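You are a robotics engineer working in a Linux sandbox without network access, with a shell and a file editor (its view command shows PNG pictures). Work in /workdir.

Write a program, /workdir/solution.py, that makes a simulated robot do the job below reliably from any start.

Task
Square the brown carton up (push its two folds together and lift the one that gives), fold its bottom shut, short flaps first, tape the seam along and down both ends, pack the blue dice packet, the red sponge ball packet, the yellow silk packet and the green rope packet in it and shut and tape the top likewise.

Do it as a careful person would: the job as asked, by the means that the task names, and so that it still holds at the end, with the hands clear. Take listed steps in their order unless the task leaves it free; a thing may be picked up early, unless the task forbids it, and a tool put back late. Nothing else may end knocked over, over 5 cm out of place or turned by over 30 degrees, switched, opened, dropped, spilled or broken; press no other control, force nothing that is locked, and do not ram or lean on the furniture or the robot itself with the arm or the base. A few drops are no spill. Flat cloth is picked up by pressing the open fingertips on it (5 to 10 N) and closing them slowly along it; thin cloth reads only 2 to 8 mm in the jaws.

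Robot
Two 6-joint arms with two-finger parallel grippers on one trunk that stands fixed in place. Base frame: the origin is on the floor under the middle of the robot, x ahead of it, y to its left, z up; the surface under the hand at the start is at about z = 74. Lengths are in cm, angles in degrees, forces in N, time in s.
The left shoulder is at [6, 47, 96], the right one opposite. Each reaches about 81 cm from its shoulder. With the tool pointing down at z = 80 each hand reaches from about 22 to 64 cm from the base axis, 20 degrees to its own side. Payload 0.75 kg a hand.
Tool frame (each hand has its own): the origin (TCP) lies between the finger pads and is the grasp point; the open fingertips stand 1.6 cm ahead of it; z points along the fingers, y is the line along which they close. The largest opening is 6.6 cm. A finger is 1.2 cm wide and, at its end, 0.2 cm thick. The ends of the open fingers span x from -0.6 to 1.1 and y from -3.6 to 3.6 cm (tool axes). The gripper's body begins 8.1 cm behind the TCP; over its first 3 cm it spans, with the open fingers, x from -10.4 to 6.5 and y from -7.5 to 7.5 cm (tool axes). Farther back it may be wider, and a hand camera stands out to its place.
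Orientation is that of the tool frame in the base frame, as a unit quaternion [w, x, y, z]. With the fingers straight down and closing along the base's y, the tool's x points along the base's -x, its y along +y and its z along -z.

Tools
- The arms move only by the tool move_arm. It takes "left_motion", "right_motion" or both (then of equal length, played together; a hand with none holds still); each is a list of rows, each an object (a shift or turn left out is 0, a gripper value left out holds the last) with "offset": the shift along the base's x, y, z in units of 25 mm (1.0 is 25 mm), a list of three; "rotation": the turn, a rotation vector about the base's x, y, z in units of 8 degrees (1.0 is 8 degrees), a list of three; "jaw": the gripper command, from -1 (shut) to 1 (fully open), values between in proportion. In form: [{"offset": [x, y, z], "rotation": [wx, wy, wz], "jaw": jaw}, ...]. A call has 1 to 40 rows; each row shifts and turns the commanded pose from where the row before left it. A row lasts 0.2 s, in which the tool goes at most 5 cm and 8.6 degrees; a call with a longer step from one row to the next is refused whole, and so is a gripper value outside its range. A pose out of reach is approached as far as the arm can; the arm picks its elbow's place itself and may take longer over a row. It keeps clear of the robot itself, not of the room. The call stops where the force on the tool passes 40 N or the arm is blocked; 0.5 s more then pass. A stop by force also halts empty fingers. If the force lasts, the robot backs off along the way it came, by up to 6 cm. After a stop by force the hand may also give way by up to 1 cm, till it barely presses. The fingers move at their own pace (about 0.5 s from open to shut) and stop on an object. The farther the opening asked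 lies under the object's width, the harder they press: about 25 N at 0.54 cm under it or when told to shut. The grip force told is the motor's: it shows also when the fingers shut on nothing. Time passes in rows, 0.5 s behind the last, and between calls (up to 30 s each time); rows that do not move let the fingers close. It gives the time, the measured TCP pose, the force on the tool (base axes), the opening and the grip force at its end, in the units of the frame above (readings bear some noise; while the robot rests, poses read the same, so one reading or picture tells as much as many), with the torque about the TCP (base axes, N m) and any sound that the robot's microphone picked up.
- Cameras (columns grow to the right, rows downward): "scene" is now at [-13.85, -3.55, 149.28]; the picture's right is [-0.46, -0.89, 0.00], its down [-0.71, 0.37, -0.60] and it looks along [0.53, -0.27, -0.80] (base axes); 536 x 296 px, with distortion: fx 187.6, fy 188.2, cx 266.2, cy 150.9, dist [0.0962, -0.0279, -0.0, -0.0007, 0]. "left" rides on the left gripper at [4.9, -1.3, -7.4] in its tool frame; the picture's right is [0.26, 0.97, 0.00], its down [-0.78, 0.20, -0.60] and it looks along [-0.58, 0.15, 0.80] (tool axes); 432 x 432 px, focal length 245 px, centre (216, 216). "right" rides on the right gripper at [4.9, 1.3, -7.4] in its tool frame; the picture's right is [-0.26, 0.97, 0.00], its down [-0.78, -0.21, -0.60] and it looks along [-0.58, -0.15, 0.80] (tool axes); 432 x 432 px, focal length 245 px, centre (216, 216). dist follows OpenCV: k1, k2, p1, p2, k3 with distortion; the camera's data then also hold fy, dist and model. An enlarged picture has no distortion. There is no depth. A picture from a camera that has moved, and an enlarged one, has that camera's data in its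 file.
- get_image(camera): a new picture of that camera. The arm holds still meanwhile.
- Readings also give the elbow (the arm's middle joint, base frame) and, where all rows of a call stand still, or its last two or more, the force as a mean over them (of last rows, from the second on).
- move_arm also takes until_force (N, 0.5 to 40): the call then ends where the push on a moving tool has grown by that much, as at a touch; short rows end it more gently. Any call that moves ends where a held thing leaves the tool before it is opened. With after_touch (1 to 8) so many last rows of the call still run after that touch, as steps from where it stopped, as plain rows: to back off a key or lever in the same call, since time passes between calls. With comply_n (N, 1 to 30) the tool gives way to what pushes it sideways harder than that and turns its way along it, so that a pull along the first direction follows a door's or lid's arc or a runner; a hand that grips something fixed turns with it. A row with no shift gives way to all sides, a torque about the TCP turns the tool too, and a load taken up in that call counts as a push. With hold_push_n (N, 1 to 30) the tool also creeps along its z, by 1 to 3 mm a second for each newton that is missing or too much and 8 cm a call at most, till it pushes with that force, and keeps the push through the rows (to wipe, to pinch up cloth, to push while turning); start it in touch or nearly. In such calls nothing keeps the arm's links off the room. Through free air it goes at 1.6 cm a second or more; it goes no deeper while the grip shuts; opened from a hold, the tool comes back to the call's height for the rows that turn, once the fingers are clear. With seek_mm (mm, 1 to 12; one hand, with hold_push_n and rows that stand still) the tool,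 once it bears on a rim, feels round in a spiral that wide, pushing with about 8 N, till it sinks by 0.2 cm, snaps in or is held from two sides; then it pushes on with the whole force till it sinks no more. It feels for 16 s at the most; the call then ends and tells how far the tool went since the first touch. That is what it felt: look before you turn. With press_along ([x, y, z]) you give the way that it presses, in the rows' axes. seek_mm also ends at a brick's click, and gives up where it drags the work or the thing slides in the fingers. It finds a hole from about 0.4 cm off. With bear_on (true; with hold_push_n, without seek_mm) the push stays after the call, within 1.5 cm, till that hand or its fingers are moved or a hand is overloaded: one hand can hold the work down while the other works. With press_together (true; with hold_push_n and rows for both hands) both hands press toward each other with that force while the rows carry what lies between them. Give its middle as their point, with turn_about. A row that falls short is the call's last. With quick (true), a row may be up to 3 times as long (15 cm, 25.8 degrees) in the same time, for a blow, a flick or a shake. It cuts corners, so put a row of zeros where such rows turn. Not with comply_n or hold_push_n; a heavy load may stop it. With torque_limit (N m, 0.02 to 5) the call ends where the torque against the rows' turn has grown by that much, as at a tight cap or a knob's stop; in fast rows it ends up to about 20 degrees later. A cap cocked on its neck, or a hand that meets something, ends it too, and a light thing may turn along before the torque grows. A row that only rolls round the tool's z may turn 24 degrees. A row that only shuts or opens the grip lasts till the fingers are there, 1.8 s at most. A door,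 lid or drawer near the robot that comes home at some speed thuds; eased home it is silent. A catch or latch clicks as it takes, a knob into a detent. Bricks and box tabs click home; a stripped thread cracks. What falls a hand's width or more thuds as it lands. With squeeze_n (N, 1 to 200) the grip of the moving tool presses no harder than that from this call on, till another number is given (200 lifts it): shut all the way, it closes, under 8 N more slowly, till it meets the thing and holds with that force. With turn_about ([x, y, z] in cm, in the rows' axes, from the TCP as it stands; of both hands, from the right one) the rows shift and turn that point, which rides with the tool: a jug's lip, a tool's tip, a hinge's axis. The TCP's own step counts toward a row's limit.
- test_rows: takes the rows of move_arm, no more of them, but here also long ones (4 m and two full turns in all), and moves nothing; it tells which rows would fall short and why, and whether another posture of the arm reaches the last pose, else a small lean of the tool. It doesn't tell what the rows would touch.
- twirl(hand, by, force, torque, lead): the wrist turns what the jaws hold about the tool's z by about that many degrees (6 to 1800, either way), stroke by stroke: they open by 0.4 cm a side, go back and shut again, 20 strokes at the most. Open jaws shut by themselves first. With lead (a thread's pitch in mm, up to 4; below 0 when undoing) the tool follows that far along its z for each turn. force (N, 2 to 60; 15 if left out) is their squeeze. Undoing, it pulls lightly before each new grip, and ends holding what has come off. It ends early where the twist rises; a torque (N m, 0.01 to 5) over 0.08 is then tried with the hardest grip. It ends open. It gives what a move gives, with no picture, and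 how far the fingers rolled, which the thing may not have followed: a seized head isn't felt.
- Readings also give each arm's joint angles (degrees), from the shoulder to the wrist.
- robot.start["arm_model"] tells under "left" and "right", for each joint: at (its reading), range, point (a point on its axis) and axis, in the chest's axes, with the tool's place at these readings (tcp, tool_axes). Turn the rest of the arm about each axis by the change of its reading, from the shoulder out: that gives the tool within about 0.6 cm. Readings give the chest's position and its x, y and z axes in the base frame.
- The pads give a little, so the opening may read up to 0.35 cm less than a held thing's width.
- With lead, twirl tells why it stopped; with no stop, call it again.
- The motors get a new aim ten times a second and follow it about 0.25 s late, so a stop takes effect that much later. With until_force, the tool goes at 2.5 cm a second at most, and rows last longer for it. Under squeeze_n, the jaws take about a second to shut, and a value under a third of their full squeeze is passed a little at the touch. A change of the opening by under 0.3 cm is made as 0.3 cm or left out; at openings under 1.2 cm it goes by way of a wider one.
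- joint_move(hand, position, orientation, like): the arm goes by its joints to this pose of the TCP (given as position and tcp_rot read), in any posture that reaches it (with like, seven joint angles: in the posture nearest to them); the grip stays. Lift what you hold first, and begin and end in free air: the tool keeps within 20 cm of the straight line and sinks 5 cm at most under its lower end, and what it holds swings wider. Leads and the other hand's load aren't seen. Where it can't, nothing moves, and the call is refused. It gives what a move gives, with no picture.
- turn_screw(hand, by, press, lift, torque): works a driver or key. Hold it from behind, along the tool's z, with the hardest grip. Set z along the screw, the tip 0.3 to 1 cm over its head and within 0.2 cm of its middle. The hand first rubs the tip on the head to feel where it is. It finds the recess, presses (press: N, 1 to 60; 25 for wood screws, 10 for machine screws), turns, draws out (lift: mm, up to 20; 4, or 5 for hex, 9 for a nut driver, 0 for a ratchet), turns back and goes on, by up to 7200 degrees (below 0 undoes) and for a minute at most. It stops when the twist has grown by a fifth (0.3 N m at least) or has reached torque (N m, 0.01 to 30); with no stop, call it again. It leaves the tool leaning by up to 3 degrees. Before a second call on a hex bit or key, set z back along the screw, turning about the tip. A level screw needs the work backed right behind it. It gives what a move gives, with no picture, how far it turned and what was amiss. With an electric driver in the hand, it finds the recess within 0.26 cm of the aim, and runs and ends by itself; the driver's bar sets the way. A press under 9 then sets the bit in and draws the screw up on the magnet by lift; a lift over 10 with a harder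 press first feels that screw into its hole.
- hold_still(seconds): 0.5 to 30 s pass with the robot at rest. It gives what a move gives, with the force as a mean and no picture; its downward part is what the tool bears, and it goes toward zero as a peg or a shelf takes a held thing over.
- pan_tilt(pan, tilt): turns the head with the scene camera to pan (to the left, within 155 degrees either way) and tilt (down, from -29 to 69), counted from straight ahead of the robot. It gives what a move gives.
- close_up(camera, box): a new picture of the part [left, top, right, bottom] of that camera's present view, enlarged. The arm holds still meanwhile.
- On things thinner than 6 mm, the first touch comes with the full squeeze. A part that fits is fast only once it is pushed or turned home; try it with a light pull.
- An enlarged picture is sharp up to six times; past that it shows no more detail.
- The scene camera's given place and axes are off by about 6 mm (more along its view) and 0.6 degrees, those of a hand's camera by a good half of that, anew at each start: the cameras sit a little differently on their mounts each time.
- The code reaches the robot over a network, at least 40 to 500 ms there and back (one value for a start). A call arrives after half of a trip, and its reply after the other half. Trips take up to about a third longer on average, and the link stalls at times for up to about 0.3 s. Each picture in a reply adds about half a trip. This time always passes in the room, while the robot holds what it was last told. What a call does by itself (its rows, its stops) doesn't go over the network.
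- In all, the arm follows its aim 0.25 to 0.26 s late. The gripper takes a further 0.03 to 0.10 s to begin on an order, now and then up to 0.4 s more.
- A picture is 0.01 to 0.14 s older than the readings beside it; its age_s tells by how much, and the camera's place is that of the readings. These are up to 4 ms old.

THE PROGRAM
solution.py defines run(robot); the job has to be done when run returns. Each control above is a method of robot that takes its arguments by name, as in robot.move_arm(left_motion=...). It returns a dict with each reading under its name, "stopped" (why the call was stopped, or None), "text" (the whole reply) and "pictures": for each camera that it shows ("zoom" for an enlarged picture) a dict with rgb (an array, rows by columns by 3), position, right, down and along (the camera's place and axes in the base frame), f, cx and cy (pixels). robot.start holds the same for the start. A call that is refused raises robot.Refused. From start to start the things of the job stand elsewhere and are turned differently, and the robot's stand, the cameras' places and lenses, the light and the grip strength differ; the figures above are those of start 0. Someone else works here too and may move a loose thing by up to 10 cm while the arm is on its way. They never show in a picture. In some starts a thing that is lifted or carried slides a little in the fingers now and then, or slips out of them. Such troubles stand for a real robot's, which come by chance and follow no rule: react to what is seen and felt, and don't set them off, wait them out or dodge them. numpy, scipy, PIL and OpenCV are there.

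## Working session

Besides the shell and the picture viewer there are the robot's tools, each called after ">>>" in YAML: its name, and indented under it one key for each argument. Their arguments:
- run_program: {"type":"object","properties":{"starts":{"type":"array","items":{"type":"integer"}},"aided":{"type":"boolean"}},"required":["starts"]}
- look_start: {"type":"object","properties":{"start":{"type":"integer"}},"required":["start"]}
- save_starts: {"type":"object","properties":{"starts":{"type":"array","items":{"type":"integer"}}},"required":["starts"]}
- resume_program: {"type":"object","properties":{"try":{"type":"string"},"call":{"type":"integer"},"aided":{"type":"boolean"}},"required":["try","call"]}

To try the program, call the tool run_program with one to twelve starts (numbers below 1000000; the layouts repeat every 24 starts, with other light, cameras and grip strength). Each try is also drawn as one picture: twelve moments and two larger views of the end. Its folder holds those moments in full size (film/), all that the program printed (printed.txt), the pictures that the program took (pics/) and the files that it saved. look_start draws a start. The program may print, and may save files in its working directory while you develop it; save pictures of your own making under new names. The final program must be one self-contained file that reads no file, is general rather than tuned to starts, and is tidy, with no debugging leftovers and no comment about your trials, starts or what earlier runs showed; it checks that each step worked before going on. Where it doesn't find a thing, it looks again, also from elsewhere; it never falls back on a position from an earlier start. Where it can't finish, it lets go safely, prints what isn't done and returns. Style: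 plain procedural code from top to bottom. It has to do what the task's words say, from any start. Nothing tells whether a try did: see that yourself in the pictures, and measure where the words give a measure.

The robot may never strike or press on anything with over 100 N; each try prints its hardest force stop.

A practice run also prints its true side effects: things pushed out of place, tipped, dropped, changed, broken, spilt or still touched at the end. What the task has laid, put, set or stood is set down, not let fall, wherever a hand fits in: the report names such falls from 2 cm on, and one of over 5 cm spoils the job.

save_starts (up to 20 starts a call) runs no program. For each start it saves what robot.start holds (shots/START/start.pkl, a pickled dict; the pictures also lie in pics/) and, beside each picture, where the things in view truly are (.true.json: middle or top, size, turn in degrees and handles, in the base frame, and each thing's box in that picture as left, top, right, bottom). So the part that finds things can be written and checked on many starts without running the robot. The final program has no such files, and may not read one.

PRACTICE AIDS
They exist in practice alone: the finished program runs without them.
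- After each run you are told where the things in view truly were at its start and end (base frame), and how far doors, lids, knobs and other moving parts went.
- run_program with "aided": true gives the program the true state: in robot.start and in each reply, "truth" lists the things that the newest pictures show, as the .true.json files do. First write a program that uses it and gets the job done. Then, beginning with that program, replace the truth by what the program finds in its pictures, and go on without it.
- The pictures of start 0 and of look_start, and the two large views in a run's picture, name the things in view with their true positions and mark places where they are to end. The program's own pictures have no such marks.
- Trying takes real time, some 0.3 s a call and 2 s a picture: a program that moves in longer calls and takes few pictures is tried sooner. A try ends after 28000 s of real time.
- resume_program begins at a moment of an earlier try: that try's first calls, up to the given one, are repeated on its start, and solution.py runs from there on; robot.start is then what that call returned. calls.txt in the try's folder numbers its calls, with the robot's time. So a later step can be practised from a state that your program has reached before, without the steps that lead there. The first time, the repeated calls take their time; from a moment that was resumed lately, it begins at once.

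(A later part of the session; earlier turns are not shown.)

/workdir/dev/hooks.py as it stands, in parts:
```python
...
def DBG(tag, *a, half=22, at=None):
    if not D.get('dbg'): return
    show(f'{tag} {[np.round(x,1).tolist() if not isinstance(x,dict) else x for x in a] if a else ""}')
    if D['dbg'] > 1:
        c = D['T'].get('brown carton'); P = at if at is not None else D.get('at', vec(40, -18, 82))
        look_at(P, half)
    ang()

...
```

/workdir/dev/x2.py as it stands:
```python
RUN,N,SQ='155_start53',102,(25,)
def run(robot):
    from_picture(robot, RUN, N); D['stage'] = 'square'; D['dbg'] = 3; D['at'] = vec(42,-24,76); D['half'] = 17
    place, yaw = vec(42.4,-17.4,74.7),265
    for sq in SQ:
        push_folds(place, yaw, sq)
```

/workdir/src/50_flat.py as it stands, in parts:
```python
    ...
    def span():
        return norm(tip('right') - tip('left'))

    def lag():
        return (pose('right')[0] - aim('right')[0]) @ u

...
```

```bash
cd /workdir && wc -l src/*.py && cat go.sh mk.sh && cat src/50_flat.py
```

```text
  382 src/10_base.py
  208 src/20_see.py
  144 src/25_seebox.py
  111 src/30_calibrate.py
  249 src/50_flat.py
  383 src/60_box.py
  401 src/70_tape.py
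  247 src/80_pack.py
   55 src/90_run.py
 2180 total
#!/bin/bash
# usage: go.sh STOP "dict(stage=level)"
cd /workdir; (cat dev/f4.py; echo "STOP='$1'; DBGS=${2:-{\}}; RENAME={'end':'${3:-end}'}"; cat dev/drv.py) > dev/_cur.py; ./mk.sh dev/_cur.py
#!/bin/bash
cd /workdir; cat src/*.py dev/hooks.py "$@" > solution.py; (cd /tmp && python3 -c "exec(open('/workdir/solution.py').read())") && echo built


# ---------------------------------------------------------------- making room

def outline(place, yaw, x, y):
    """Points round a level rectangle."""
    corners = np.array([(x[0], y[0], 0), (x[1], y[0], 0), (x[1], y[1], 0), (x[0], y[1], 0)], float)
    sides = [np.linspace(a, b, 12, endpoint=False) for a, b in zip(corners, np.roll(corners, -1, 0))]
    return place + np.vstack(sides) @ rot(Z, yaw).T


def gun_points(place, yaw):
    return place + np.vstack([GUN_ROLL, GUN_HANDLE, GUN_ROLLER, GUN_ROLLER / 2]) @ rot(Z, yaw).T


def clearance(points, place, yaw, half):
    """How far the nearest point lies outside a level rectangle; below 0 inside it."""
    over = np.abs((points - place) @ rot(Z, yaw))[:, :2] - half
    return (np.linalg.norm(np.maximum(over, 0), axis=1) + np.minimum(over.max(1), 0)).min()


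def survey():
    """Finds the table's edge, the packets, the tray and the gun."""
    cam = look_at(vec(45, -15, TABLE), 34)
    maps = colours(cam['rgb'])
    S['wood'] = vec(*[np.median(plan_view(cam, maps[k], vec(45, -25, TABLE), (30, 80), 0.5)) for k in 'rb'])
    S['glow'] = np.median(plan_view(cam, maps['light'], vec(45, -25, TABLE), (30, 80), 0.5))
    S['edge'] = find_table_edge(cam)
    S['gun'] = S['gun home'] = insist('the tape gun', find_gun)[:2]
    S['packets'] = {name: insist(f'the {name} packet', find_packet, name, vec(46, 10, 0), (24, 26), TRAY_FLOOR)
                    for name in PACKETS}
    middle = level(np.mean([place for place, _ in S['packets'].values()], 0), TRAY_FLOOR)
    yaw = S['packets']['yellow'][1] + np.arange(-18, 19, 6)
    S['tray place'] = insist('the tray', locate, tray_model(), middle, 5, yaw, 16, 0.1)
    S['tray'] = outline(*S['tray place'], (-10.5, 10.5), (-13.5, 13.5))


def insist(what, find, *args):
    """Looks for a thing, once more with the hands out of the way, and then with a hand's camera."""
    free = [h for h in HANDS if h not in S['busy']]
    found = find(*args)
    if found is None:
        park(*free)
        found = find(*args)
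    if found is None and free:
        S['hand looks'] = True
        found = find(*args)
        S['hand looks'] = False
        park(*free)
    if found is None:
        raise Trouble(f'I cannot find {what}')
    return found


def slide_gun(goal, goal_yaw):
    """Slides the tape gun over the table by its handle."""
    for _ in range(3):
        place, yaw = S['gun'] = insist('the tape gun', find_gun)[:2]
        if norm(place - goal) < 1.5 and abs(wrap(yaw - goal_yaw)) < 8:
            return

        def grip(t):
            a = yaw + wrap(goal_yaw - yaw) * t
            return place + (goal - place) * t + rot(Z, a) @ vec(-7, -1.8, 0), tilted(heading(a), 0)

        travel(right=raised(grip(0), 12) + (6.0,))
        come_down(6, right=grip(0))
        jaws('right', 0, 4)
        if gap('right') > 1:
            follow(right=[grip(t) for t in (0.3, 0.6, 0.9, 1, 1)], mask=FLAT, step=1)
        jaws('right', 6)
        relax('right')
        park('right')
    S['gun'] = insist('the tape gun', find_gun)[:2]


def gun_is_handy(place, yaw, slack):
    """Whether the gun lies clear of the carton, and so that the wrist can take it either way round."""
    return (40 - slack < place[0] < 58 and -5 - slack < place[1] - S['gun rest'][0][1] < 2 + slack
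            and 14 - slack < wrap(yaw - bearing(place - shoulder('right'))) < 47)


def make_room():
    """Chooses where the gun is to rest between its uses, and slides it there unless it lies well as it is."""
    x, y, z = S['gun'][0]
    place = vec(np.clip(x, 42, 46), min(y, S['tray'][:, 1].min() - 52), z)
    S['gun rest'] = place, bearing(place - shoulder('right')) + 24
    if not gun_is_handy(*S['gun'], 0):
        slide_gun(*S['gun rest'])


# ---------------------------------------------------------------- squaring the carton up

FLAT_HALF = vec(18.6, 12.5)


def fold_finger(u, tilt):
    """Axes of a hand at a fold: it closes along u and leans that way, with the camera's mount out of the way."""
    return pointing(u * sind(tilt) - Z * cosd(tilt), np.cross(u, Z))


def flat_penalty(place, yaw, things, packets):
    """How badly a flat carton at this place suits the hands that square it up; 0 is good."""
    u = heading(yaw)
    fold = level(place - u * 18.6, TABLE)
    faults = [1.5 - clearance(things, place, yaw, FLAT_HALF),
              -clearance(things, place, yaw, (21.5, 4.5)),
              -clearance(packets, fold, yaw, (7.5, 12.5)),
              strain('left', *tool_at(fold + u, fold_finger(u, 27))) + 1,
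              S['edge'] + 6.5 - fold[0], 35 - fold[0], fold[0] - S['edge'] - 25, ((place + u * 18.6)[0] - 42) / 3,
              (abs(wrap(yaw + 90)) - 8) / 4]
    return np.maximum(faults, 0).sum()


def drag_flat(place, yaw, goal, goal_yaw, things):
    """Drags the flat carton under the open fingertips. It only turns while it slides, so the way zigzags."""
    turn = np.clip(wrap(goal_yaw - yaw), -110, 110)
    roll = wrap(yaw + turn / 2 + 90, 180, 20) - yaw - turn / 2
    legs = int(abs(turn) / 10) + 1
    last = legs + 3 * (abs(turn) > 5)
    way = []
    for k in range(last + 1):
        t = min(1, k / legs)
        p, a = place + (goal - place) * t, yaw + turn * t
        if 0 < k < last:
            p = max((p + vec(2.5 * (-1) ** k, d, 0) for d in (0, -1, 1, -2, 2, -4, 4, -6, 6)),
                    key=lambda q: min(2, clearance(things, q, a, FLAT_HALF)))
        way.append(tool_at(level(p, TABLE + 1), tilted(heading(a + roll), 0)))
    travel(right=raised(way[0], 9) + (6.6,))
    come_down(right=raised(way[0], 1))
    height = aim('right')[0][2] - way[0][0][2]
    follow(right=[raised(w, height) for w in way[:1] + way + way[-1:]], mask=FLAT, gain=0.5, cap=2,
           step=0.8, turn=3, still=3, hold_push_n=8)
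    park('right')


def place_flat():
    """Brings the flat carton to where both hands reach its folds."""
    things = np.vstack([S['tray'], gun_points(*S['gun'])])
    packets = np.vstack([outline(p, a, (-PACKETS[n][0] / 2, PACKETS[n][0] / 2), (-2, 2))
                         for n, (p, a) in S['packets'].items()])
    place, yaw = insist('the flat carton', find_flat)
    goals = [(vec(x, y, place[2]), a) for x in range(34, 48) for y in range(-38, -8) for a in (-97, -93, -89, -84)]
    goal, goal_yaw = min(goals, key=lambda g: 0.005 * norm(g[0] - place) + sum(
        flat_penalty(g[0] + vec(d, d, 0), g[1], things, packets) for d in (-0.7, 0.7)))
    for _ in range(5):
        if flat_penalty(place, yaw, things, packets) < flat_penalty(goal, goal_yaw, things, packets) + 0.6:
            break
        drag_flat(place, yaw, goal, goal_yaw, things)
        place, yaw = insist('the flat carton', find_flat)
    return place, yaw


def push_folds(place, yaw, squeeze):
    """Pushes the two folds together, lifts the right one and bends the tube past square, as it springs back.

    The carton only gives when it is pushed between its two layers. So each hand leans on the table
    with one edge of its fingertips, which holds the other edge at the height of the fold.
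    Gives the middle of the tube, or None if it stayed flat.
    """
    u = heading(yaw)
    edges = {'left': TIPS - vec(0, 0.2, 0), 'right': TIPS + vec(0, 1.2, 0)}

    def tip(h):
        return pose(h)[0] + pose(h)[1] @ edges[h]

    def span():
        return norm(tip('right') - tip('left'))

    def lag():
        return (pose('right')[0] - aim('right')[0]) @ u

    def press(push, rise):
        for _ in range(12):
            if force('right') @ u > push or lag() > push / 6 or span() < 36:
                break
            slipped = (tip('left') - anchor) * FLAT
            hold_back = norm(slipped) > 0.7 and norm(aim('left')[0] - left[0]) < 4
            shift(left=-unit(slipped) * 0.6 if hold_back else None, right=Z * rise - u * 0.6, step=0.4, still=1)

    left = tool_at(level(place - u * 19.8, TABLE), fold_finger(u, 27), edges['left'])
    right = tool_at(level(place + u * 20.2, TABLE + 0.9), fold_finger(u, -22), edges['right'])
    travel(left=raised(left, 12) + (0,), right=raised(right, 12) + (2.0,))
    come_down(left=raised(left, 1.8), right=raised(right, 1.8))
    touch_down('left', 3.5, 12)
    touch_down('right', 3.5, 20)
    shift(left=-Z * 0.5, step=0.5)
    for _ in range(6):
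        if (tip('left') - place) @ u > -18.8:
            break
        shift(left=u * 0.8, step=0.4, still=1)
    left, anchor = aim('left'), tip('left')
    for _ in range(10):
        if span() < 37.6 or lag() > 3:
            break
        shift(right=Z * 0.2 * (force('right')[2] > 12) - u * 0.5, step=0.4, still=1)
    press(15, 0)
    flat = span()
    DBG('pressed', flat, lag())
    shift(right=Z * 2, step=0.5)
    press(squeeze, 0.15)
    hinges = {'left': tip('left') + u * 22.3, 'right': level(tip('left') + u * (flat - 15), TABLE + 0.3)}
    DBG('squeezed', flat - span(), lag())

    def right_at(slope, radius):
        spot = hinges['right'] + (u * cosd(slope) + Z * sind(slope)) * radius
        return tool_at(spot, fold_finger(u, np.interp(slope, (38, 84), (-22, -12))), edges['right'])

    def left_at(slope, radius, tilt):
        spot = hinges['left'] + (Z * sind(slope) - u * cosd(slope)) * radius
        return tool_at(spot, fold_finger(u, tilt), edges['left'])

    def both(*points):
        return {'left': [left_at(*w[:3]) for w in points], 'right': [right_at(*w[3:]) for w in points]}

    move(left=[aim('left'), (left[0] + (tip('left') - anchor) * FLAT / 2, left[1])],
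         right=[raised(aim('right'), 1.5), right_at(28, 14.4 - lag() * 0.6), right_at(41, 13.8)], step=0.5)
    DBG(40, flat - span())
    gave = flat > 36 and 0.6 < flat - span() < 4
    if gave:
        follow(**both((6, 21.3, 29, 46, 14.1), (10, 21.3, 37, 54, 14.3), (16, 21.6, 48, 68, 14.5),
                      (22, 21.8, 56, 84, 14.7), (29, 22, 60, 97, 14.8), (34, 22, 62, 105, 14.8)),
               mask=Z, cap=2.5, stops=3, step=0.6, turn=2)
        for _ in range(3):
            if span() > 16.3:
                shift(left=u * 0.5, right=-u * 0.7, step=0.4, still=2)
        DBG(135, span())
        call('hold_still', seconds=25)
        move(**both((28, 22.3, 58, 95, 15), (17, 22.3, 52, 86, 15), (9, 22.3, 41, 80, 15.2), (4, 22.8, 32, 72, 17)),
             step=0.8, turn=3)
        DBG('back')
    else:
        move(right=[right_at(a, 14.5) for a in (25, 12, 4)], step=0.8)
    shift(left=Z - u * 2.5, right=u * 2, step=0.8)
    shift(left=Z * 12 - u * 8, right=Z * 3 + u * 3)
    park(*HANDS)
    return level(hinges['right'] - u * 11.2, TABLE) if gave else None


def square_up():
    for squeeze in (25, 28, 31, 22, 28, 31):
        place, yaw = place_flat()
        middle = push_folds(place, yaw, squeeze)
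        if middle is not None:
            S['box'] = find_box({'rim': level(middle, TABLE + 7.85), 'yaw': wrap(yaw, 360, -90), 'skew': 0.0,
                                 'flaps': np.zeros(4), 'lying': True, 'strip': False, 'taped': False})
            if S['box']:
                return
    raise Trouble('the carton stays flat')
```

```bash
cd /workdir && cat src/10_base.py
```

```text
from contextlib import suppress

import cv2
import numpy as np
from scipy import ndimage
from scipy.optimize import least_squares
from scipy.spatial.transform import Rotation

# Lengths are in cm and angles in degrees, in the base frame.
TABLE = 74.0
HANDS = ('left', 'right')
SIDE = {'left': 1, 'right': -1}
Z = np.array([0.0, 0.0, 1.0])
FLAT = np.array([1.0, 1.0, 0.0])
TIPS = np.array([0.35, 0.0, 1.6])

# What is known about this run: readings, aims, calibration and where things are.
S = {}


class Trouble(Exception):
    """A step that did not work and that trying again did not mend."""


# ---------------------------------------------------------------- geometry

def vec(*a):
    return np.array(a, float)


def sind(a):
    return np.sin(np.radians(a))


def cosd(a):
    return np.cos(np.radians(a))


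def norm(v):
    return float(np.linalg.norm(v))


def unit(v):
    return np.asarray(v, float) / norm(v)


def wrap(a, period=360, middle=0):
    return (a - middle + period / 2) % period - period / 2 + middle


def heading(a):
    return vec(cosd(a), sind(a), 0)


def bearing(v):
    return float(np.degrees(np.arctan2(v[1], v[0])))


def level(p, z):
    return vec(p[0], p[1], z)


def turned(v):
    """The matrix of a rotation vector."""
    return Rotation.from_rotvec(np.radians(v)).as_matrix()


def rot(axis, a):
    return turned(unit(axis) * a)


def rotvec(R):
    return np.degrees(Rotation.from_matrix(R).as_rotvec())


def tilted(d, tilt, roll=0):
    """Tool axes with the fingers leaning from straight down toward the level direction d."""
    y = np.cross(Z, d)
    z = d * sind(tilt) - Z * cosd(tilt)
    return np.column_stack([np.cross(y, z), y, z]) @ rot(Z, roll)


def pointing(z, x):
    """Tool axes with the fingers along z and the tool's x as near to x as can be."""
    x = unit(x - z * (x @ z))
    return np.column_stack([x, np.cross(z, x), z])


def finger_back(s):
    """The point s cm up the fingers' edge on the side of the camera's mount, in tool axes."""
    return vec(-0.14 - 0.35 * s, 0, 1.6 - 0.94 * s)


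def finger_front(s):
    """The same on the side of the hand's camera."""
    return vec(0.85 + 0.19 * s, 0, 1.6 - 0.98 * s)


def tool_at(place, R, point=TIPS):
    """The pose that puts a point of the tool, by default the fingertips, at a place."""
    return place - R @ np.asarray(point, float), R


# ---------------------------------------------------------------- the arms

def shoulder(h):
    return vec(6, 47 * SIDE[h], 96)


def forward(h, q):
    """The tool's pose at six joint angles."""
    y = vec(0, 1, 0)
    upper = turned(Z * q[0]) @ turned(y * q[1])
    fore = upper @ turned(y * q[2])
    R = fore @ turned(Z * q[3]) @ turned(y * q[4]) @ turned(Z * q[5])
    return shoulder(h) + upper @ vec(5.96, 0, 30) + fore[:, 2] * 30 + R[:, 2] * 19.97, R


def stretch(h, p, R):
    """How far the wrist lies from the shoulder; the arm is straight at about 60."""
    return norm(p - R[:, 2] * 19.97 - shoulder(h))


def inverse(h, p, R):
    """The joint angles for a pose, with the wrist bent the way it is now."""
    w = p - R[:, 2] * 19.97 - shoulder(h)
    upper, fore, crook = np.hypot(5.96, 30), 30.0, np.arctan2(5.96, 30)
    d = min(norm(w), upper + fore - 1e-6)
    q0 = np.arctan2(w[1], w[0])
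    q1 = np.arctan2(np.hypot(w[0], w[1]), w[2]) - crook
    q1 -= np.arccos((upper ** 2 + d * d - fore ** 2) / (2 * upper * d))
    q2 = np.arccos((d * d - upper ** 2 - fore ** 2) / (2 * upper * fore)) + crook
    M = Rotation.from_euler('ZY', [q0, q1 + q2]).as_matrix().T @ R
    q = np.degrees([q0, q1, q2, np.arctan2(M[1, 2], M[0, 2]),
                    np.arccos(np.clip(M[2, 2], -1, 1)), np.arctan2(M[2, 1], -M[2, 0])])
    if S['reply'][h + '_joint angles'][5] < 0:
        q[3:] = wrap(q[3] + 180), -q[4], wrap(q[5] + 180)
    return q


def corrected(h, p, R, sign):
    """Takes a pose as read to the true one (sign 1) or back (sign -1)."""
    q = inverse(h, p, R)
    p0, R0 = forward(h, q)
    p1, R1 = forward(h, q + sign * S['offsets'][h])
    return p + p1 - p0, R1 @ R0.T @ R


def strain(h, p, R):
    """Above 0 where a pose comes close to the end of the arm's reach or of a joint."""
    q, d = inverse(h, p, R), stretch(h, p, R)
    return max(d - 57, 25 - d, (q[1] - 64) / 2.5, (abs(q[3]) - 160) / 3, (q[4] - 115) / 3, (abs(q[5]) - 165) / 3)


def easiest(h, options, poses):
    """The first option whose poses lie well within a hand's reach, or else the one nearest to that."""
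    return min(options, key=lambda option: max(0, *[strain(h, *w[:2]) for w in poses(option)]))


def in_reach(h, p, R):
    out = p - R[:, 2] * 19.97 - shoulder(h)
    return p - unit(out) * max(0, norm(out) - 59.5), R


def call(name, **args):
    reply = getattr(S['robot'], name)(**args)
    if 'left_position' in reply:
        S['reply'] = reply
    return reply


def reading(h):
    w, x, y, z = S['reply'][h + '_tcp_rot']
    return np.array(S['reply'][h + '_position'], float), Rotation.from_quat([x, y, z, w]).as_matrix()


def pose(h):
    return corrected(h, *reading(h), 1)


def aim(h):
    return corrected(h, *S['aim'][h], 1)


def gap(h):
    return S['reply'][h + '_finger_gap']


def force(h):
    return vec(*S['reply'][h + '_wrist_force'])


def heard(sound):
    return any(line.startswith('heard') and sound in line for line in S['reply']['text'].splitlines())


def move(left=None, right=None, step=3.0, turn=7.0, still=0, **options):
    """Runs each hand through its waypoints (place, axes[, opening]). False if it was stopped."""
    ways = {h: [w] if isinstance(w, tuple) else list(w) for h, w in zip(HANDS, (left, right)) if w}
    rows = {h: [] for h in ways}
    at = {h: S['aim'][h] for h in ways}
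    for k in range(max(map(len, ways.values()))):
        points = {h: w[min(k, len(w) - 1)] for h, w in ways.items()}
        to = {h: in_reach(h, *corrected(h, w[0], w[1], -1)) for h, w in points.items()}
        legs = {h: (to[h][0] - at[h][0], rotvec(to[h][1] @ at[h][1].T)) for h in ways}
        n = int(np.ceil(max(max(norm(d) / step, norm(w) / turn, 0.5) for d, w in legs.values())))
        for h, (d, w) in legs.items():
            row = {'offset': (d / n / 2.5).tolist(), 'rotation': (w / n / 8).tolist()}
            if len(points[h]) > 2:
                row['jaw'] = float(np.clip(points[h][2] / 3.3 - 1, -1, 1))
            rows[h] += [row] * n
        at = to
    rows = {h: r + [{'offset': [0, 0, 0]}] * still for h, r in rows.items()}
    for first in range(0, len(rows[next(iter(rows))]), 40):
        reply = call('move_arm', **{h + '_motion': r[first:first + 40] for h, r in rows.items()}, **options)
        short = [h for h in ways if reply['stopped'] or h + ' hand out of reach' in reply['text']]
        if short:
            break
    for h in ways:
        S['aim'][h] = reading(h) if h in short else at[h]
    if 'hold_push_n' in options:
        S['crept'] |= set(ways)
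    return not short


def shift(left=None, right=None, **options):
    shifts = {h: d for h, d in zip(HANDS, (left, right)) if d is not None}
    return move(**{h: (aim(h)[0] + d, aim(h)[1]) for h, d in shifts.items()}, **options)


def jaws(h, opening, still=3, **options):
    return move(**{h: aim(h) + (opening,)}, still=still, **options)


def between(h, a, b, t):
    """The pose part of the way from a to b, with the wrist's roll kept inside its range."""
    p = a[0] + (b[0] - a[0]) * t
    axis = np.cross(a[1][:, 2], b[1][:, 2])
    angle = np.degrees(np.arctan2(norm(axis), a[1][:, 2] @ b[1][:, 2]))
    R = rot(axis, angle * t) @ a[1] if angle > 0.01 else a[1]
    roll = inverse(h, *a[:2])[5] * (1 - t) + inverse(h, *b[:2])[5] * t
    return p, R @ rot(Z, roll - inverse(h, p, R)[5])


def travel(left=None, right=None, step=4.0, turn=8.0, **options):
    """Like move, for long ways through free air."""
    ways = {}
    for h, way in zip(HANDS, (left, right)):
        if way:
            ways[h], a = [], aim(h)
            for b in [way] if isinstance(way, tuple) else way:
                ways[h] += [between(h, a, b, t) + b[2:] for t in np.linspace(0, 1, 7)[1:]]
                a = b
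    return move(**ways, step=step, turn=turn, **options)


def follow(left=None, right=None, point=(0, 0, 0), mask=1, gain=0.7, cap=4.0, lagging=False, stops=0, **options):
    """Takes waypoints one call at a time, and adds to each what a point of the tool has lagged so far.

    In an outstretched arm friction alone can stop a call, so some stops may be allowed for.
    """
    ways = {h: w for h, w in zip(HANDS, (left, right)) if w}
    lag = {h: (aim(h)[0] - pose(h)[0]) * lagging for h in ways}
    for points in zip(*ways.values()):
        if not move(**{h: (w[0] + lag[h],) + w[1:] for h, w in zip(ways, points)}, **options):
            stops -= 1
            if stops < 0:
                return False
            continue
        for h, w in zip(ways, points):
            p, R = pose(h)
            lag[h] = lag[h] + gain * mask * (w[0] - p + (w[1] - R) @ point)
            lag[h] *= min(1, cap / max(norm(lag[h]), 1e-6))
    return True


def come_down(height=4.0, point=(0, 0, 0), **goals):
    """Lowers hands onto their poses from above, all in one direction so that friction stays the same."""
    ways = {h: [(g[0] + Z * height * k,) + g[1:] for k in (1, 0.5, 0.15, 0)] for h, g in goals.items()}
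    return follow(**ways, point=point, gain=0.8, step=1.2, still=1)


def raised(goal, height):
    return (goal[0] + Z * height,) + goal[1:]


def relax(*hands):
    """Takes the push out of hands that bear on something."""
    move(**{h: pose(h) for h in hands}, step=1)


def bear_down(h, push):
    """Has a hand that rests on something press it down, and keep pressing while the other one works."""
    move(**{h: aim(h)}, hold_push_n=push, press_along=[0, 0, -1], bear_on=True, still=20)


def let_up(h):
    shift(**{h: Z * 7}, step=1)
    reset_aim(h)


def touch_down(h, depth, push):
    """Lowers a hand till it meets something. Friction can stop it early, so it has to stop twice in one place."""
    goal, last = raised(aim(h), -depth), None
    for _ in range(7):
        if move(**{h: goal}, step=0.4, until_force=push):
            return False
        if last is not None and norm(pose(h)[0] - last) < 0.15:
            break
        last = pose(h)[0]
    return True


def parked(h):
    return vec(27, 50 * SIDE[h], 104), tilted(heading(0), 0), 6.6


def reset_aim(h):
    """Sets a hand's aim anew in free air, as pressing with a set force shifts it by an unknown way."""
    if h in S['crept']:
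        p, R = S['aim'][h]
        x, y, z, w = Rotation.from_matrix(R).as_quat().tolist()
        with suppress(S['robot'].Refused):
            call('joint_move', hand=h, position=p.tolist(), orientation=[w, x, y, z],
                 like=list(S['reply'][h + '_joint angles']))
            S['crept'].remove(h)


def park(*hands):
    """Takes empty hands up and out of the camera's view."""
    up = {h: Z * (103 - pose(h)[0][2]) for h in hands if pose(h)[0][2] < 100}
    if up:
        shift(**up)
    if hands:
        travel(**{h: parked(h) for h in hands})
    for h in hands:
        reset_aim(h)


# ---------------------------------------------------------------- the cameras

def camera(picture, error):
    """A scene picture's camera with its error of place and turn taken out."""
    axes = np.column_stack([picture['right'], picture['down'], picture['along']])
    return dict(picture, place=picture['position'] + error[:3], axes=turned(error[3:]) @ axes)


def project(cam, points):
    d = (np.asarray(points, float) - cam['place']) @ cam['axes']
    xy = d[..., :2] / d[..., 2:]
    if 'dist' in cam:
        r2 = (xy ** 2).sum(-1, keepdims=True)
        xy = xy * (1 + cam['dist'][0] * r2 + cam['dist'][1] * r2 ** 2)
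    return xy * vec(cam['f'], cam.get('fy', cam['f'])) + vec(cam['cx'], cam['cy'])


def look_at(place, half):
    """An enlarged scene picture that shows about half cm above and below a place, unless a hand is to look."""
    if S['hand looks']:
        return look_from_above(S['box']['rim'] + vec(20, 0, 0) if half > 25 and 'box' in S else place)
    cam = camera(S['scene'], S['lens'])
    rows, columns = cam['rgb'].shape[:2]
    r = half * cam['f'] / norm(place - cam['place']) * vec(columns / rows, 1)
    middle = np.clip(project(cam, place), r, vec(columns, rows) - r)
    box = [int(round(v)) for v in (*(middle - r), *(middle + r))]
    return camera(call('close_up', camera='scene', box=box)['pictures']['zoom'], S['lens'])


def hand_view(h):
    """A picture from a hand's camera, placed by where that hand truly is."""
    picture = call('get_image', camera=h)['pictures'][h]
    (p, R), (q, Q) = reading(h), pose(h)
    axes = np.column_stack([picture['right'], picture['down'], picture['along']])
    return dict(picture, place=q + Q @ R.T @ (picture['position'] - p), axes=Q @ R.T @ axes)


def look_from_above(place):
    """A picture of a place from the nearest free hand. Of the whole table, only the part behind the box needs one."""
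    h = min(HANDS, key=lambda h: (h in S['busy'], norm(place - shoulder(h))))
    d = unit((place - shoulder(h)) * FLAT)
    travel(**{h: (level(place - d * 6, 106), tilted(d, 0), 6.6)}, still=2)
    return hand_view(h)
```

```bash
cd /workdir && cat dev/x1.py; cat dev/hooks.py; cat dev/drv.py; cat dev/f4.py
```

```text
def run(robot):
    from_picture(robot, RUN, N); D['stage'] = 'square'; D['dbg'] = 3; D['at'] = vec(33, -20, 76); D['half'] = 17
    place, yaw = find_flat()
    for sq in SQ:
        push_folds(place, yaw, sq)


# ================================================================ DEV
import re, pickle, builtins, time, sys, glob, traceback
np.set_printoptions(precision=1, suppress=True, linewidth=200)
_log = open('log.txt', 'w')
D = {'n': 0, 'T': {}, 'pics': []}
def log(*a):
    builtins.print(f"[{D['n']}]", *a, file=_log, flush=True)
def _truth(r):
    for t in r.get('truth') or []: D['T'][t['name']] = t
def call(name, **args):
    r = getattr(S['robot'], name)(**args)
    D['n'] += 1
    if 'left_position' in r: S['reply'] = r
    _truth(r)
    if name in ('close_up', 'get_image'):
        f = sys._getframe(1); st = []
        while f and len(st) < 5: st.append(f.f_code.co_name); f = f.f_back
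        pic = list(r['pictures'].values())[0]
        rec = dict(n=D['n'], by=st, tag=D.get('tag'), stage=D.get('stage'), cam=args['camera'], pic={k: v for k, v in pic.items()}, T={k: dict(v) for k, v in D['T'].items()},
                   seen=[t['name'] for t in r.get('truth') or []], reply={k: v for k, v in S['reply'].items() if k not in ('pictures', 'truth', 'arm_model')},
                   S={k: v for k, v in S.items() if k not in ('robot', 'reply', 'scene', 'back', 'sights', 'heard')})
        pickle.dump(rec, open(f"p{D['n']:04d}.pkl", 'wb'))
    elif 'text' in r:
        extra = [l for l in r['text'].split('\n') if l and not l.startswith(('time_s', 'left_', 'right_', 'chest', 'head', 'left joints', 'right joints', 'stops so far', 'stopped in'))]
        ex = ' / '.join(extra)
        if r.get('stopped') and 'until_force' not in args: log('  STOP', re.sub(r'the force on the tool passed its limit|\(the readings.*', '', str(r['stopped']))[11:90], sys._getframe(2).f_code.co_name, sys._getframe(3).f_code.co_name)
        ex = re.sub(r'hand out of reach, approached as far as the arm can: |\(1 is at the shoulder\)', '', ex)
        if ex and ('short by' in ex or ('heard' in ex and 'heard: rip' not in ex) or D.get('verbose')): log('  >>', ex[:160])
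    return r
def show(tag='', hands=HANDS):
    r = S['reply']; s = f"{tag} t={r['time_s']}"
    for h in hands:
        p, R = pose(h); cp, cR = aim(h)
        s += f" | {h[0]} p{p} e{p-cp} a{norm(rotvec(R@cR.T)):.1f} F{vec(*r[h+'_wrist_force'])} g{gap(h)}"
    log(s)
def ck(name):
    pickle.dump(({k: v for k, v in S.items() if k not in ('robot', 'reply')}, dict({k: D[k] for k in ('n', 'T')}, where=[S['reply'][h + '_position'] for h in HANDS], time=S['reply']['time_s'])), open(f'ck_{name}.pkl', 'wb'))
    log(f'#### ck {name} t={S["reply"]["time_s"]}')
def resume(robot, run, name):
    s, d = pickle.load(open(glob.glob(f'/workdir/runs/{run:03d}_*/ck_{name}.pkl')[0], 'rb'))
    S.update(dict(crept=set())); S.update(s); D.update(d); S['robot'] = robot; S['reply'] = robot.start; _truth(robot.start)
def ang():
    o = [''.join(w[0] for w in n.split()[2:]) + f"={t['now']:.0f}" for n, t in sorted(D['T'].items()) if 'now' in t]
    c = D['T'].get('brown carton')
    log('     A', ' '.join(o), *([c['centre'], c['yaw'], c['tilt']] if c else []))
def tr(*names):
    for n, t in D['T'].items():
        if any(k in n for k in names): log('     T', n.replace('brown carton', 'bc'), t.get('centre', t.get('top')), *[f'{k}={t[k]}' for k in ('yaw', 'tilt', 'now') if k in t])
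_call0 = call
def call(name, **args):
    old = {k: vec(*t['centre']) for k, t in D['T'].items() if 'centre' in t}
    r = _call0(name, **args)
    for t in r.get('truth') or []:
        n = t['name']
        if n in old and n in D.get('seen', ()) and ('packet' in n or n in ('brown carton', 'red tape gun', 'stock tray', 'carton leaflet')):
            d = norm(vec(*t['centre']) - old[n]); near = min(norm(pose(h)[0] - old[n]) for h in HANDS)
            held = n == 'brown carton' or gap('right') < 5 or gap('left') < 5
            if d > 1.0 and (not held or n in ('stock tray', 'carton leaflet')): log('  MOVED', n, old[n], t['centre'], f'hand {near:.0f}', [f.name for f in traceback.extract_stack()[-5:-1]])
    D['seen'] = [t['name'] for t in r.get('truth') or []]
    return r
def traced(name, after=None):
    f = globals()[name]
    def g(*a, **k):
        r = f(*a, **k)
        if after: after(r, *a, **k)
        else: log(name, r if r is not None else '')
        return r
    globals()[name] = g
def _cmp(name, r, t, period, fix=None):
    if r is None: log(name, 'NOT FOUND'); return
    if t is None: log(name, r[0], f'{r[1]:.0f}'); return
    c = vec(*t['centre']) + (fix(t) if fix else 0)
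    log(name, r[0], f'{r[1]:.0f}', 'err', (r[0] - c)[:2], f"{wrap(r[1] - t['yaw'], period):.0f}")
traced('find_flat', lambda r: _cmp('flat', r, D['T'].get('brown carton'), 360, lambda t: heading(t['yaw']) * 7.5))
traced('find_gun', lambda r: _cmp('gun' if not r or r[2] == 0 else f'gun !! FACE {r[2]}', r, D['T'].get('red tape gun'), 360))
traced('find_packet', lambda r, n, *a: _cmp(n, r, ([t for k, t in D['T'].items() if k.startswith(n) and 'packet' in k] or [None])[0], 180))
traced('fit_errors', lambda r, v: log('cal', r[0], f'{r[1]:.2f}'))
traced('touch_down', lambda r, h, *a: log('touch', h, r, f'tip z {min((pose(h)[0] + FINGERS[[0,1,2,3,8,9,10,11]] * vec(1, gap(h) / 6.6 + .03, 1) @ pose(h)[1].T)[:, 2]):.2f}'))
def stage(name):
    D['stage'] = name; ck(name)

def DBG(tag, *a, half=22, at=None):
    if not D.get('dbg'): return
    show(f'{tag} {[np.round(x,1).tolist() if not isinstance(x,dict) else x for x in a] if a else ""}')
    if D['dbg'] > 1:
        c = D['T'].get('brown carton'); P = at if at is not None else D.get('at', vec(40, -18, 82))
        look_at(P, half)
    ang()

def autoresume(robot):
    best = None
    for f in glob.glob('/workdir/runs/*/ck_*.pkl'):
        d, name = f.rsplit('/', 1); name = name[3:-4]
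        if int(d.split('/')[-1][:3]) < 55: continue
        l = [l for l in open(d + '/log.txt') if f'#### ck {name} t=' in l]
        if not l: continue
        dt = abs(float(l[-1].split(' t=')[1]) - robot.start['time_s'])
        if dt > 8: continue
        s, dd = pickle.load(open(f, 'rb'))
        e = sum(norm(vec(*w) - robot.start[h + '_position']) for h, w in zip(HANDS, dd.get('where', [s['aim'][h][0] for h in HANDS]))) + 0.1 * dt
        if best is None or e < best[0]: best = (e, s, dd, d, name)
    e, s, dd, d, name = best
    S.update(crept=set()); S['hand looks'] = False; S.update(s); S.get('box', {}).setdefault('strip', False); D.update(dd); S['robot'] = robot; S['reply'] = robot.start; _truth(robot.start); log(d[14:], name, f'{e:.2f}')
    return name

def true_box():
    T = D['T']; a = vec(*T['brown carton']['centre']); c = T['brown carton']; b = S['box']
    P = {n[13:]: t for n, t in T.items() if n.startswith('brown carton ') and n in D['seen']}
    yaw = wrap(c['yaw'], 180, b['yaw']); u = heading(yaw); w = np.cross(Z, u)
    bw = [t['now'] for n, t in P.items() if n == 'back wall'] + [180 - t['now'] for n, t in P.items() if n in ('left wall', 'right wall')]
    back = [vec(*P['back wall']['centre'])] if 'back wall' in P else [vec(*t['pivot']) for n, t in P.items() if n.startswith('back') and 'flap' in n and not b.get('lying')]
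    skew = b.get('skew', 0)
    if back:
        m = (a + back[0]) / 2; d = back[0] - a
        skew = -wrap(bearing(d) - yaw - 90, 180) if not b.get('lying') else np.degrees(np.arctan2(d @ u, d[2]))
    else: m = a + w * 7.65 * np.sign((b['rim'] - a) @ w)
    flaps = b['flaps'].copy()
    if not b.get('lying'):
        for n, t in P.items():
            d = vec(*t.get('centre', m)) - m
            if 'flap' in n and ('bottom' in n) == (b['rim'][2] > 88):
                k = (0 if d @ u > 0 else 1) if n.split()[0] in ('left', 'right') else (2 if d @ w > 0 else 3)
                flaps[k] = t['now']
    return dict(rim=level(m, b['rim'][2]), yaw=yaw, skew=skew, flaps=flaps, wall=180 - bw[0] if bw else 90, tilt=c['tilt'], z=m[2])
def _see_truth():
    b = S['box']; look_at(level(b['rim'], b['rim'][2] - 3), 22); t = true_box()
    log('box', t['rim'], f"{t['yaw']:.0f}", t['flaps'], f"skew {t['skew']:.0f} tilt {t['tilt']} z {t['z']:.1f}")
    b.update(rim=t['rim'], yaw=t['yaw'], flaps=t['flaps'], skew=t['skew'])
if 'see_box' not in globals(): see_box = _see_truth
_call1 = call
def call(name, **args):
    r = _call1(name, **args)
    if name == 'move_arm' and D.get('dbg') == 3 and not D['stage'].startswith('tape') and min(pose(h)[0][2] for h in HANDS) < D.get('zmax', 97) and not any(f.name in ('come_down','travel','touch_down') for f in traceback.extract_stack()[-6:]):
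        look_at(D.get('at', vec(40, -18, 82)), D.get('half', 22))
        s = ''
        for h in HANDS:
            if h + '_motion' in args:
                p, R = pose(h); s += f" {h[0]}{p + R @ TIPS} F{np.round(vec(*S['reply'][h + '_wrist_force'])).astype(int)}"
        T = D['T']; o = [''.join(w[0] for w in n.split()[2:]) + f"={t['now']:.0f}" for n, t in sorted(T.items()) if 'now' in t and n in D['seen'] and abs(t['now']) > 3 and n.split()[2:] not in (['back', 'wall'],)]
        c = T.get('brown carton'); log(s, *o, c['centre'], c['yaw'], c['tilt'])
    return r

def true_gun():
    g = D['T']['red tape gun']; G = vec(*g['centre']); d = G - vec(*g['handles'][0]); y = -pose('right')[1][:, 1]
    n = unit(np.cross(d, y)); gx = rot(n, -np.degrees(np.arctan2(1.8, 9.3))) @ unit(d); gy = np.cross(n, gx)
    return G + 14.1 * gx - 5 * gy, np.column_stack([gx, gy, n])
def _gun_truth():
    p, R = pose('right'); look_at(p + R @ S['grip'][0] * 0.5, 19); c, G = true_gun()
    S['grip'] = R.T @ (c - p), R.T @ G; log('gun in hand', S['grip'][0], 'gx', S['grip'][1][:, 0].round(2).tolist(), 'model', gun_in_hand(45)[0], gun_in_hand(45)[1][:, 0].round(2).tolist())
if 'measure_gun' not in globals(): measure_gun = _gun_truth
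def DBG_ROLL(place, lean, lag):
    if not D.get('dbg'): return
    rim, u, w = box_axes(); B = np.column_stack([u, w, Z]); p, R = pose('right')
    s = 'RIP' if heard('rip') else ''
    if D['dbg'] > 2:
        look_at(level(rim, rim[2] + 2), 20); c = D['T']['brown carton']; g = D['T']['red tape gun']; s += f" gun {g['tilt']} {g['yaw']:.0f}"
    log(f" {(place - rim) @ B} {lean} est {(roller() - rim) @ B} lag {lag @ B} skew {rotvec(R @ roller_at(place, lean)[1].T) @ B} tw {S['twist'] @ B} F{np.round(force('right') @ B).astype(int)}", s)
traced('measure_gun', lambda r: log('seat', S['seat'], f'{r:.0f}', 'true tilt', D['T']['red tape gun']['tilt'], 'est %.1f' % (90 - abs(np.degrees(np.arcsin((pose('right')[1] @ S['grip'][1])[2, 2]))))))

traced('packet_near', lambda r, h, n, *a: _cmp(h + ' sees ' + n, r, ([t for k, t in D['T'].items() if k.startswith(n) and 'packet' in k] or [None])[0], 180))

def DBG_FLIP(point, goals):
    if not D.get('dbg'): return
    rim, u, w = box_axes(); B = np.column_stack([u, w, Z])
    log('  flip', point, *[f"{h[0]} {(pose(h)[0] - g[0]) @ B} {rotvec(pose(h)[1] @ g[1].T) @ B} F{force(h) @ w:.0f}" for h, g in goals.items()])

def from_picture(robot, run, n):
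    r = pickle.load(open(f'/workdir/runs/{run}/p{n:04d}.pkl', 'rb'))
    cks = [pickle.load(open(f, 'rb')) for f in glob.glob(f'/workdir/runs/{run}/ck_*.pkl')]
    s, d = max((c for c in cks if c[1]['n'] <= n), key=lambda c: c[1]['n'])
    S['hand looks'] = False; S.update(s); S.update(r['S']); D.update(n=n, T=r['T'], stage='tape', seen=r['seen']); S['robot'] = robot; S['reply'] = robot.start

def _box_after(r, cam, expected, *a):
    f, fit = r; keep = S.get('box'); S['box'] = f
    try:
        t = true_box(); e = '' if f['lying'] else f"err {(f['rim'] - t['rim'])[:2]}"
        log('box', f['rim'], f"{f['yaw']:.0f} fit {fit:.2f}", e, f"{f['yaw'] - t['yaw']:.0f} skew {f['skew']:.0f}/{t['skew']:.0f}", f['flaps'].round().astype(int), t['flaps'].round().astype(int), *([f"wall {t['wall']:.0f}"] if f['lying'] else [f"TILT {t['tilt']}"] if abs(t['tilt'] - 90) > 1 else []))
    except Exception as e: log('box', f, fit)
    S['box'] = keep
traced('fit_box', _box_after)
_tg1 = true_gun
def true_gun():
    g = D['T']['red tape gun']; G = vec(*g['centre']); d = unit(G - vec(*g['handles'][0])); n0 = _tg1()[1][:, 2]
    if abs(d[2]) > 0.85: return _tg1()
    n = min((rot(d, a) @ n0 for a in np.arange(-25, 25, 0.25)), key=lambda n: abs(n[2] - cosd(g['tilt'])))
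    gx = rot(n, -np.degrees(np.arctan2(1.8, 9.3))) @ d; A = np.column_stack([gx, np.cross(n, gx), n])
    return G + A @ GUN_ROLLER, A

traced('gun_lies_at', lambda r, *a: r or log('gun moved')); traced('is_taped', lambda r, *a: log('is_taped', a, r)); traced('gun_near', lambda r, *a: _cmp('gun near', r, D['T'].get('red tape gun'), 360)); traced('push_folds', lambda r, *a: log('push_folds', a[2], r))

def troller():
    look_at(level(S['box']['rim'], S['box']['rim'][2] + 4), 24); t = true_box(); c, G = true_gun()
    u = heading(t['yaw']); B = np.column_stack([u, np.cross(Z, u), Z]); p, R = pose('right'); g = R.T @ G
    rim0 = D.setdefault('rim0', t['rim'])
    return dict(r=(c - t['rim']) @ B, lean=np.degrees(np.arctan2(G[:, 0] @ u, -G[2, 0])), side=np.degrees(np.arcsin(G[:, 0] @ B[:, 1])),
                sw=np.degrees(np.arctan2(g[2, 0], g[0, 0])), pry=np.degrees(np.arcsin(g[1, 0])), box=((t['rim'] - rim0) @ B)[:2], yaw=t['yaw'], tilt=t['tilt'], B=B)
def gun_yaw(u):
    g = D['T']['red tape gun']; G = pose('right')[1] @ S['grip'][1]; dd = vec(*g['centre']) - vec(*g['handles'][0])
    def res(x):
        A = turned(x) @ G
        return np.r_[(A @ vec(9.3, 1.8, 0) - dd) / 0.05, (np.degrees(np.arccos(abs(A[2, 2]))) - min(g['tilt'], 180 - g['tilt'])) / 0.4, wrap(bearing(A[:, 0]) - g['yaw']) * norm(A[:2, 0]) / 0.1]
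    return turned(least_squares(res, np.zeros(3)).x) @ G, vec(*g['centre'])
def DBG_ROLL(place, lean, push):
    rim, u, w = box_axes(); e = S['end']
    s = ''.join(k[0].upper() for k in ('rip', 'snap') if heard(k)); T = -e * w @ S['reply']['right_torque']
    if not D.get('dbg'):
        if push and place[2] < 0: D.setdefault('roll', []).append(f"{place[2]:.0f}:{T:.1f}{s}")
        elif D.get('roll'): log('wall', *D.pop('roll'))
        if -1 < place[2] < -0.5 and push: log('wall', e, *D.pop('roll'), f'push {push:.1f}')
        return
    if place[0] > 13 and place[2] > -5: return
    look_at(level(rim, rim[2] + 4), 24); t = true_box(); ut = heading(t['yaw']); A, c = gun_yaw(ut); B = np.column_stack([ut * e, np.cross(Z, ut), Z]); g = pose('right')[1].T @ A
    log(f"{place[[0, 2]]} p{push:.1f} e{(roller() - rim) @ np.column_stack([u * e, w, Z])} T{(c + A @ GUN_ROLLER - t['rim']) @ B} l{np.degrees(np.arcsin(A[:, 0] @ B[:, 0])):.0f} c{np.degrees(np.arcsin(A[:, 0] @ B[:, 1])):.0f} y{np.degrees(np.arcsin(A[:, 2] @ B[:, 0])):.0f} q{S['reply']['right_joint angles'][5]:.0f} g{gap('right'):.2f} M{T:.2f}", *([f"b{(t['rim'] - rim)[:2]}"] if norm(t['rim'] - rim) > 1.2 else []), s)
def run(robot):
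    if robot.start['time_s']>0: name=autoresume(robot); name=RENAME.get(name,name)
    else: begin(robot); name=STEPS[0]
    try:
        for k in range(STEPS.index(name),len(STEPS)):
            n=STEPS[k]
            if n!=name: stage(n)
            if n==STOP: return
            D['stage']=n; D['dbg']=DBGS.get(n,0); globals()['s_'+n]()
        stage('end')
    except Trouble as e: log('TROUBLE',e)

def s_cal(): calibrate()
def s_survey(): survey()
def s_room(): make_room()
def s_square(): square_up()
def s_stand(): D['at']=level(work_place(ACROSS),86); stand_up()
def s_short(): D['at']=S['box']['rim']; fold_short_flaps()
def s_tuck(): D['at']=S['box']['rim']; tuck_short_flaps()
def s_long(): D['at']=S['box']['rim']; fold_long_flaps()
def s_tape(): D['at']=S['box']['rim']; tape_seam()
def s_flip(): D['at']=level(S['box']['rim'],87); turn_over()
def s_flare(): spread_long_flaps()
def s_pack(): pack(); tr('packet')
s_short2,s_tuck2,s_long2,s_tape2=s_short,s_tuck,s_long,s_tape
def s_home(): slide_gun(*S['gun home'])
STEPS=['cal','survey','room','square','stand','short','tuck','long','tape','flip','flare','pack','short2','tuck2','long2','tape2','home']
```

```bash
cd /workdir && python3 - <<'E'
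import re
p='src/50_flat.py'; s=open(p).read()
s=s.replace("gave = flat > 36 and 0.6 < flat - span() < 4","gave = flat > 36 and flat - span() < 4 and (flat - span() > 0.6 or lag() > 1.3)")
s=s.replace("DBG(40, flat - span())","DBG(40, flat - span(), lag())")
open(p,'w').write(s)
E
(echo "RUN,N,SQ='155_start53',102,(25,)"; cat dev/x1.py | sed 's/vec(33, -20, 76)/vec(42,-24,76)/; s/place, yaw = find_flat()/place, yaw = vec(42.4,-17.4,74.7),265/; s/D\[.dbg.\] = 3/D["dbg"] = 2/') > dev/x2.py; cat dev/x2.py; ./mk.sh dev/x2.py
```

```text
RUN,N,SQ='155_start53',102,(25,)
def run(robot):
    from_picture(robot, RUN, N); D['stage'] = 'square'; D["dbg"] = 2; D['at'] = vec(42,-24,76); D['half'] = 17
    place, yaw = vec(42.4,-17.4,74.7),265
    for sq in SQ:
        push_folds(place, yaw, sq)
built
```

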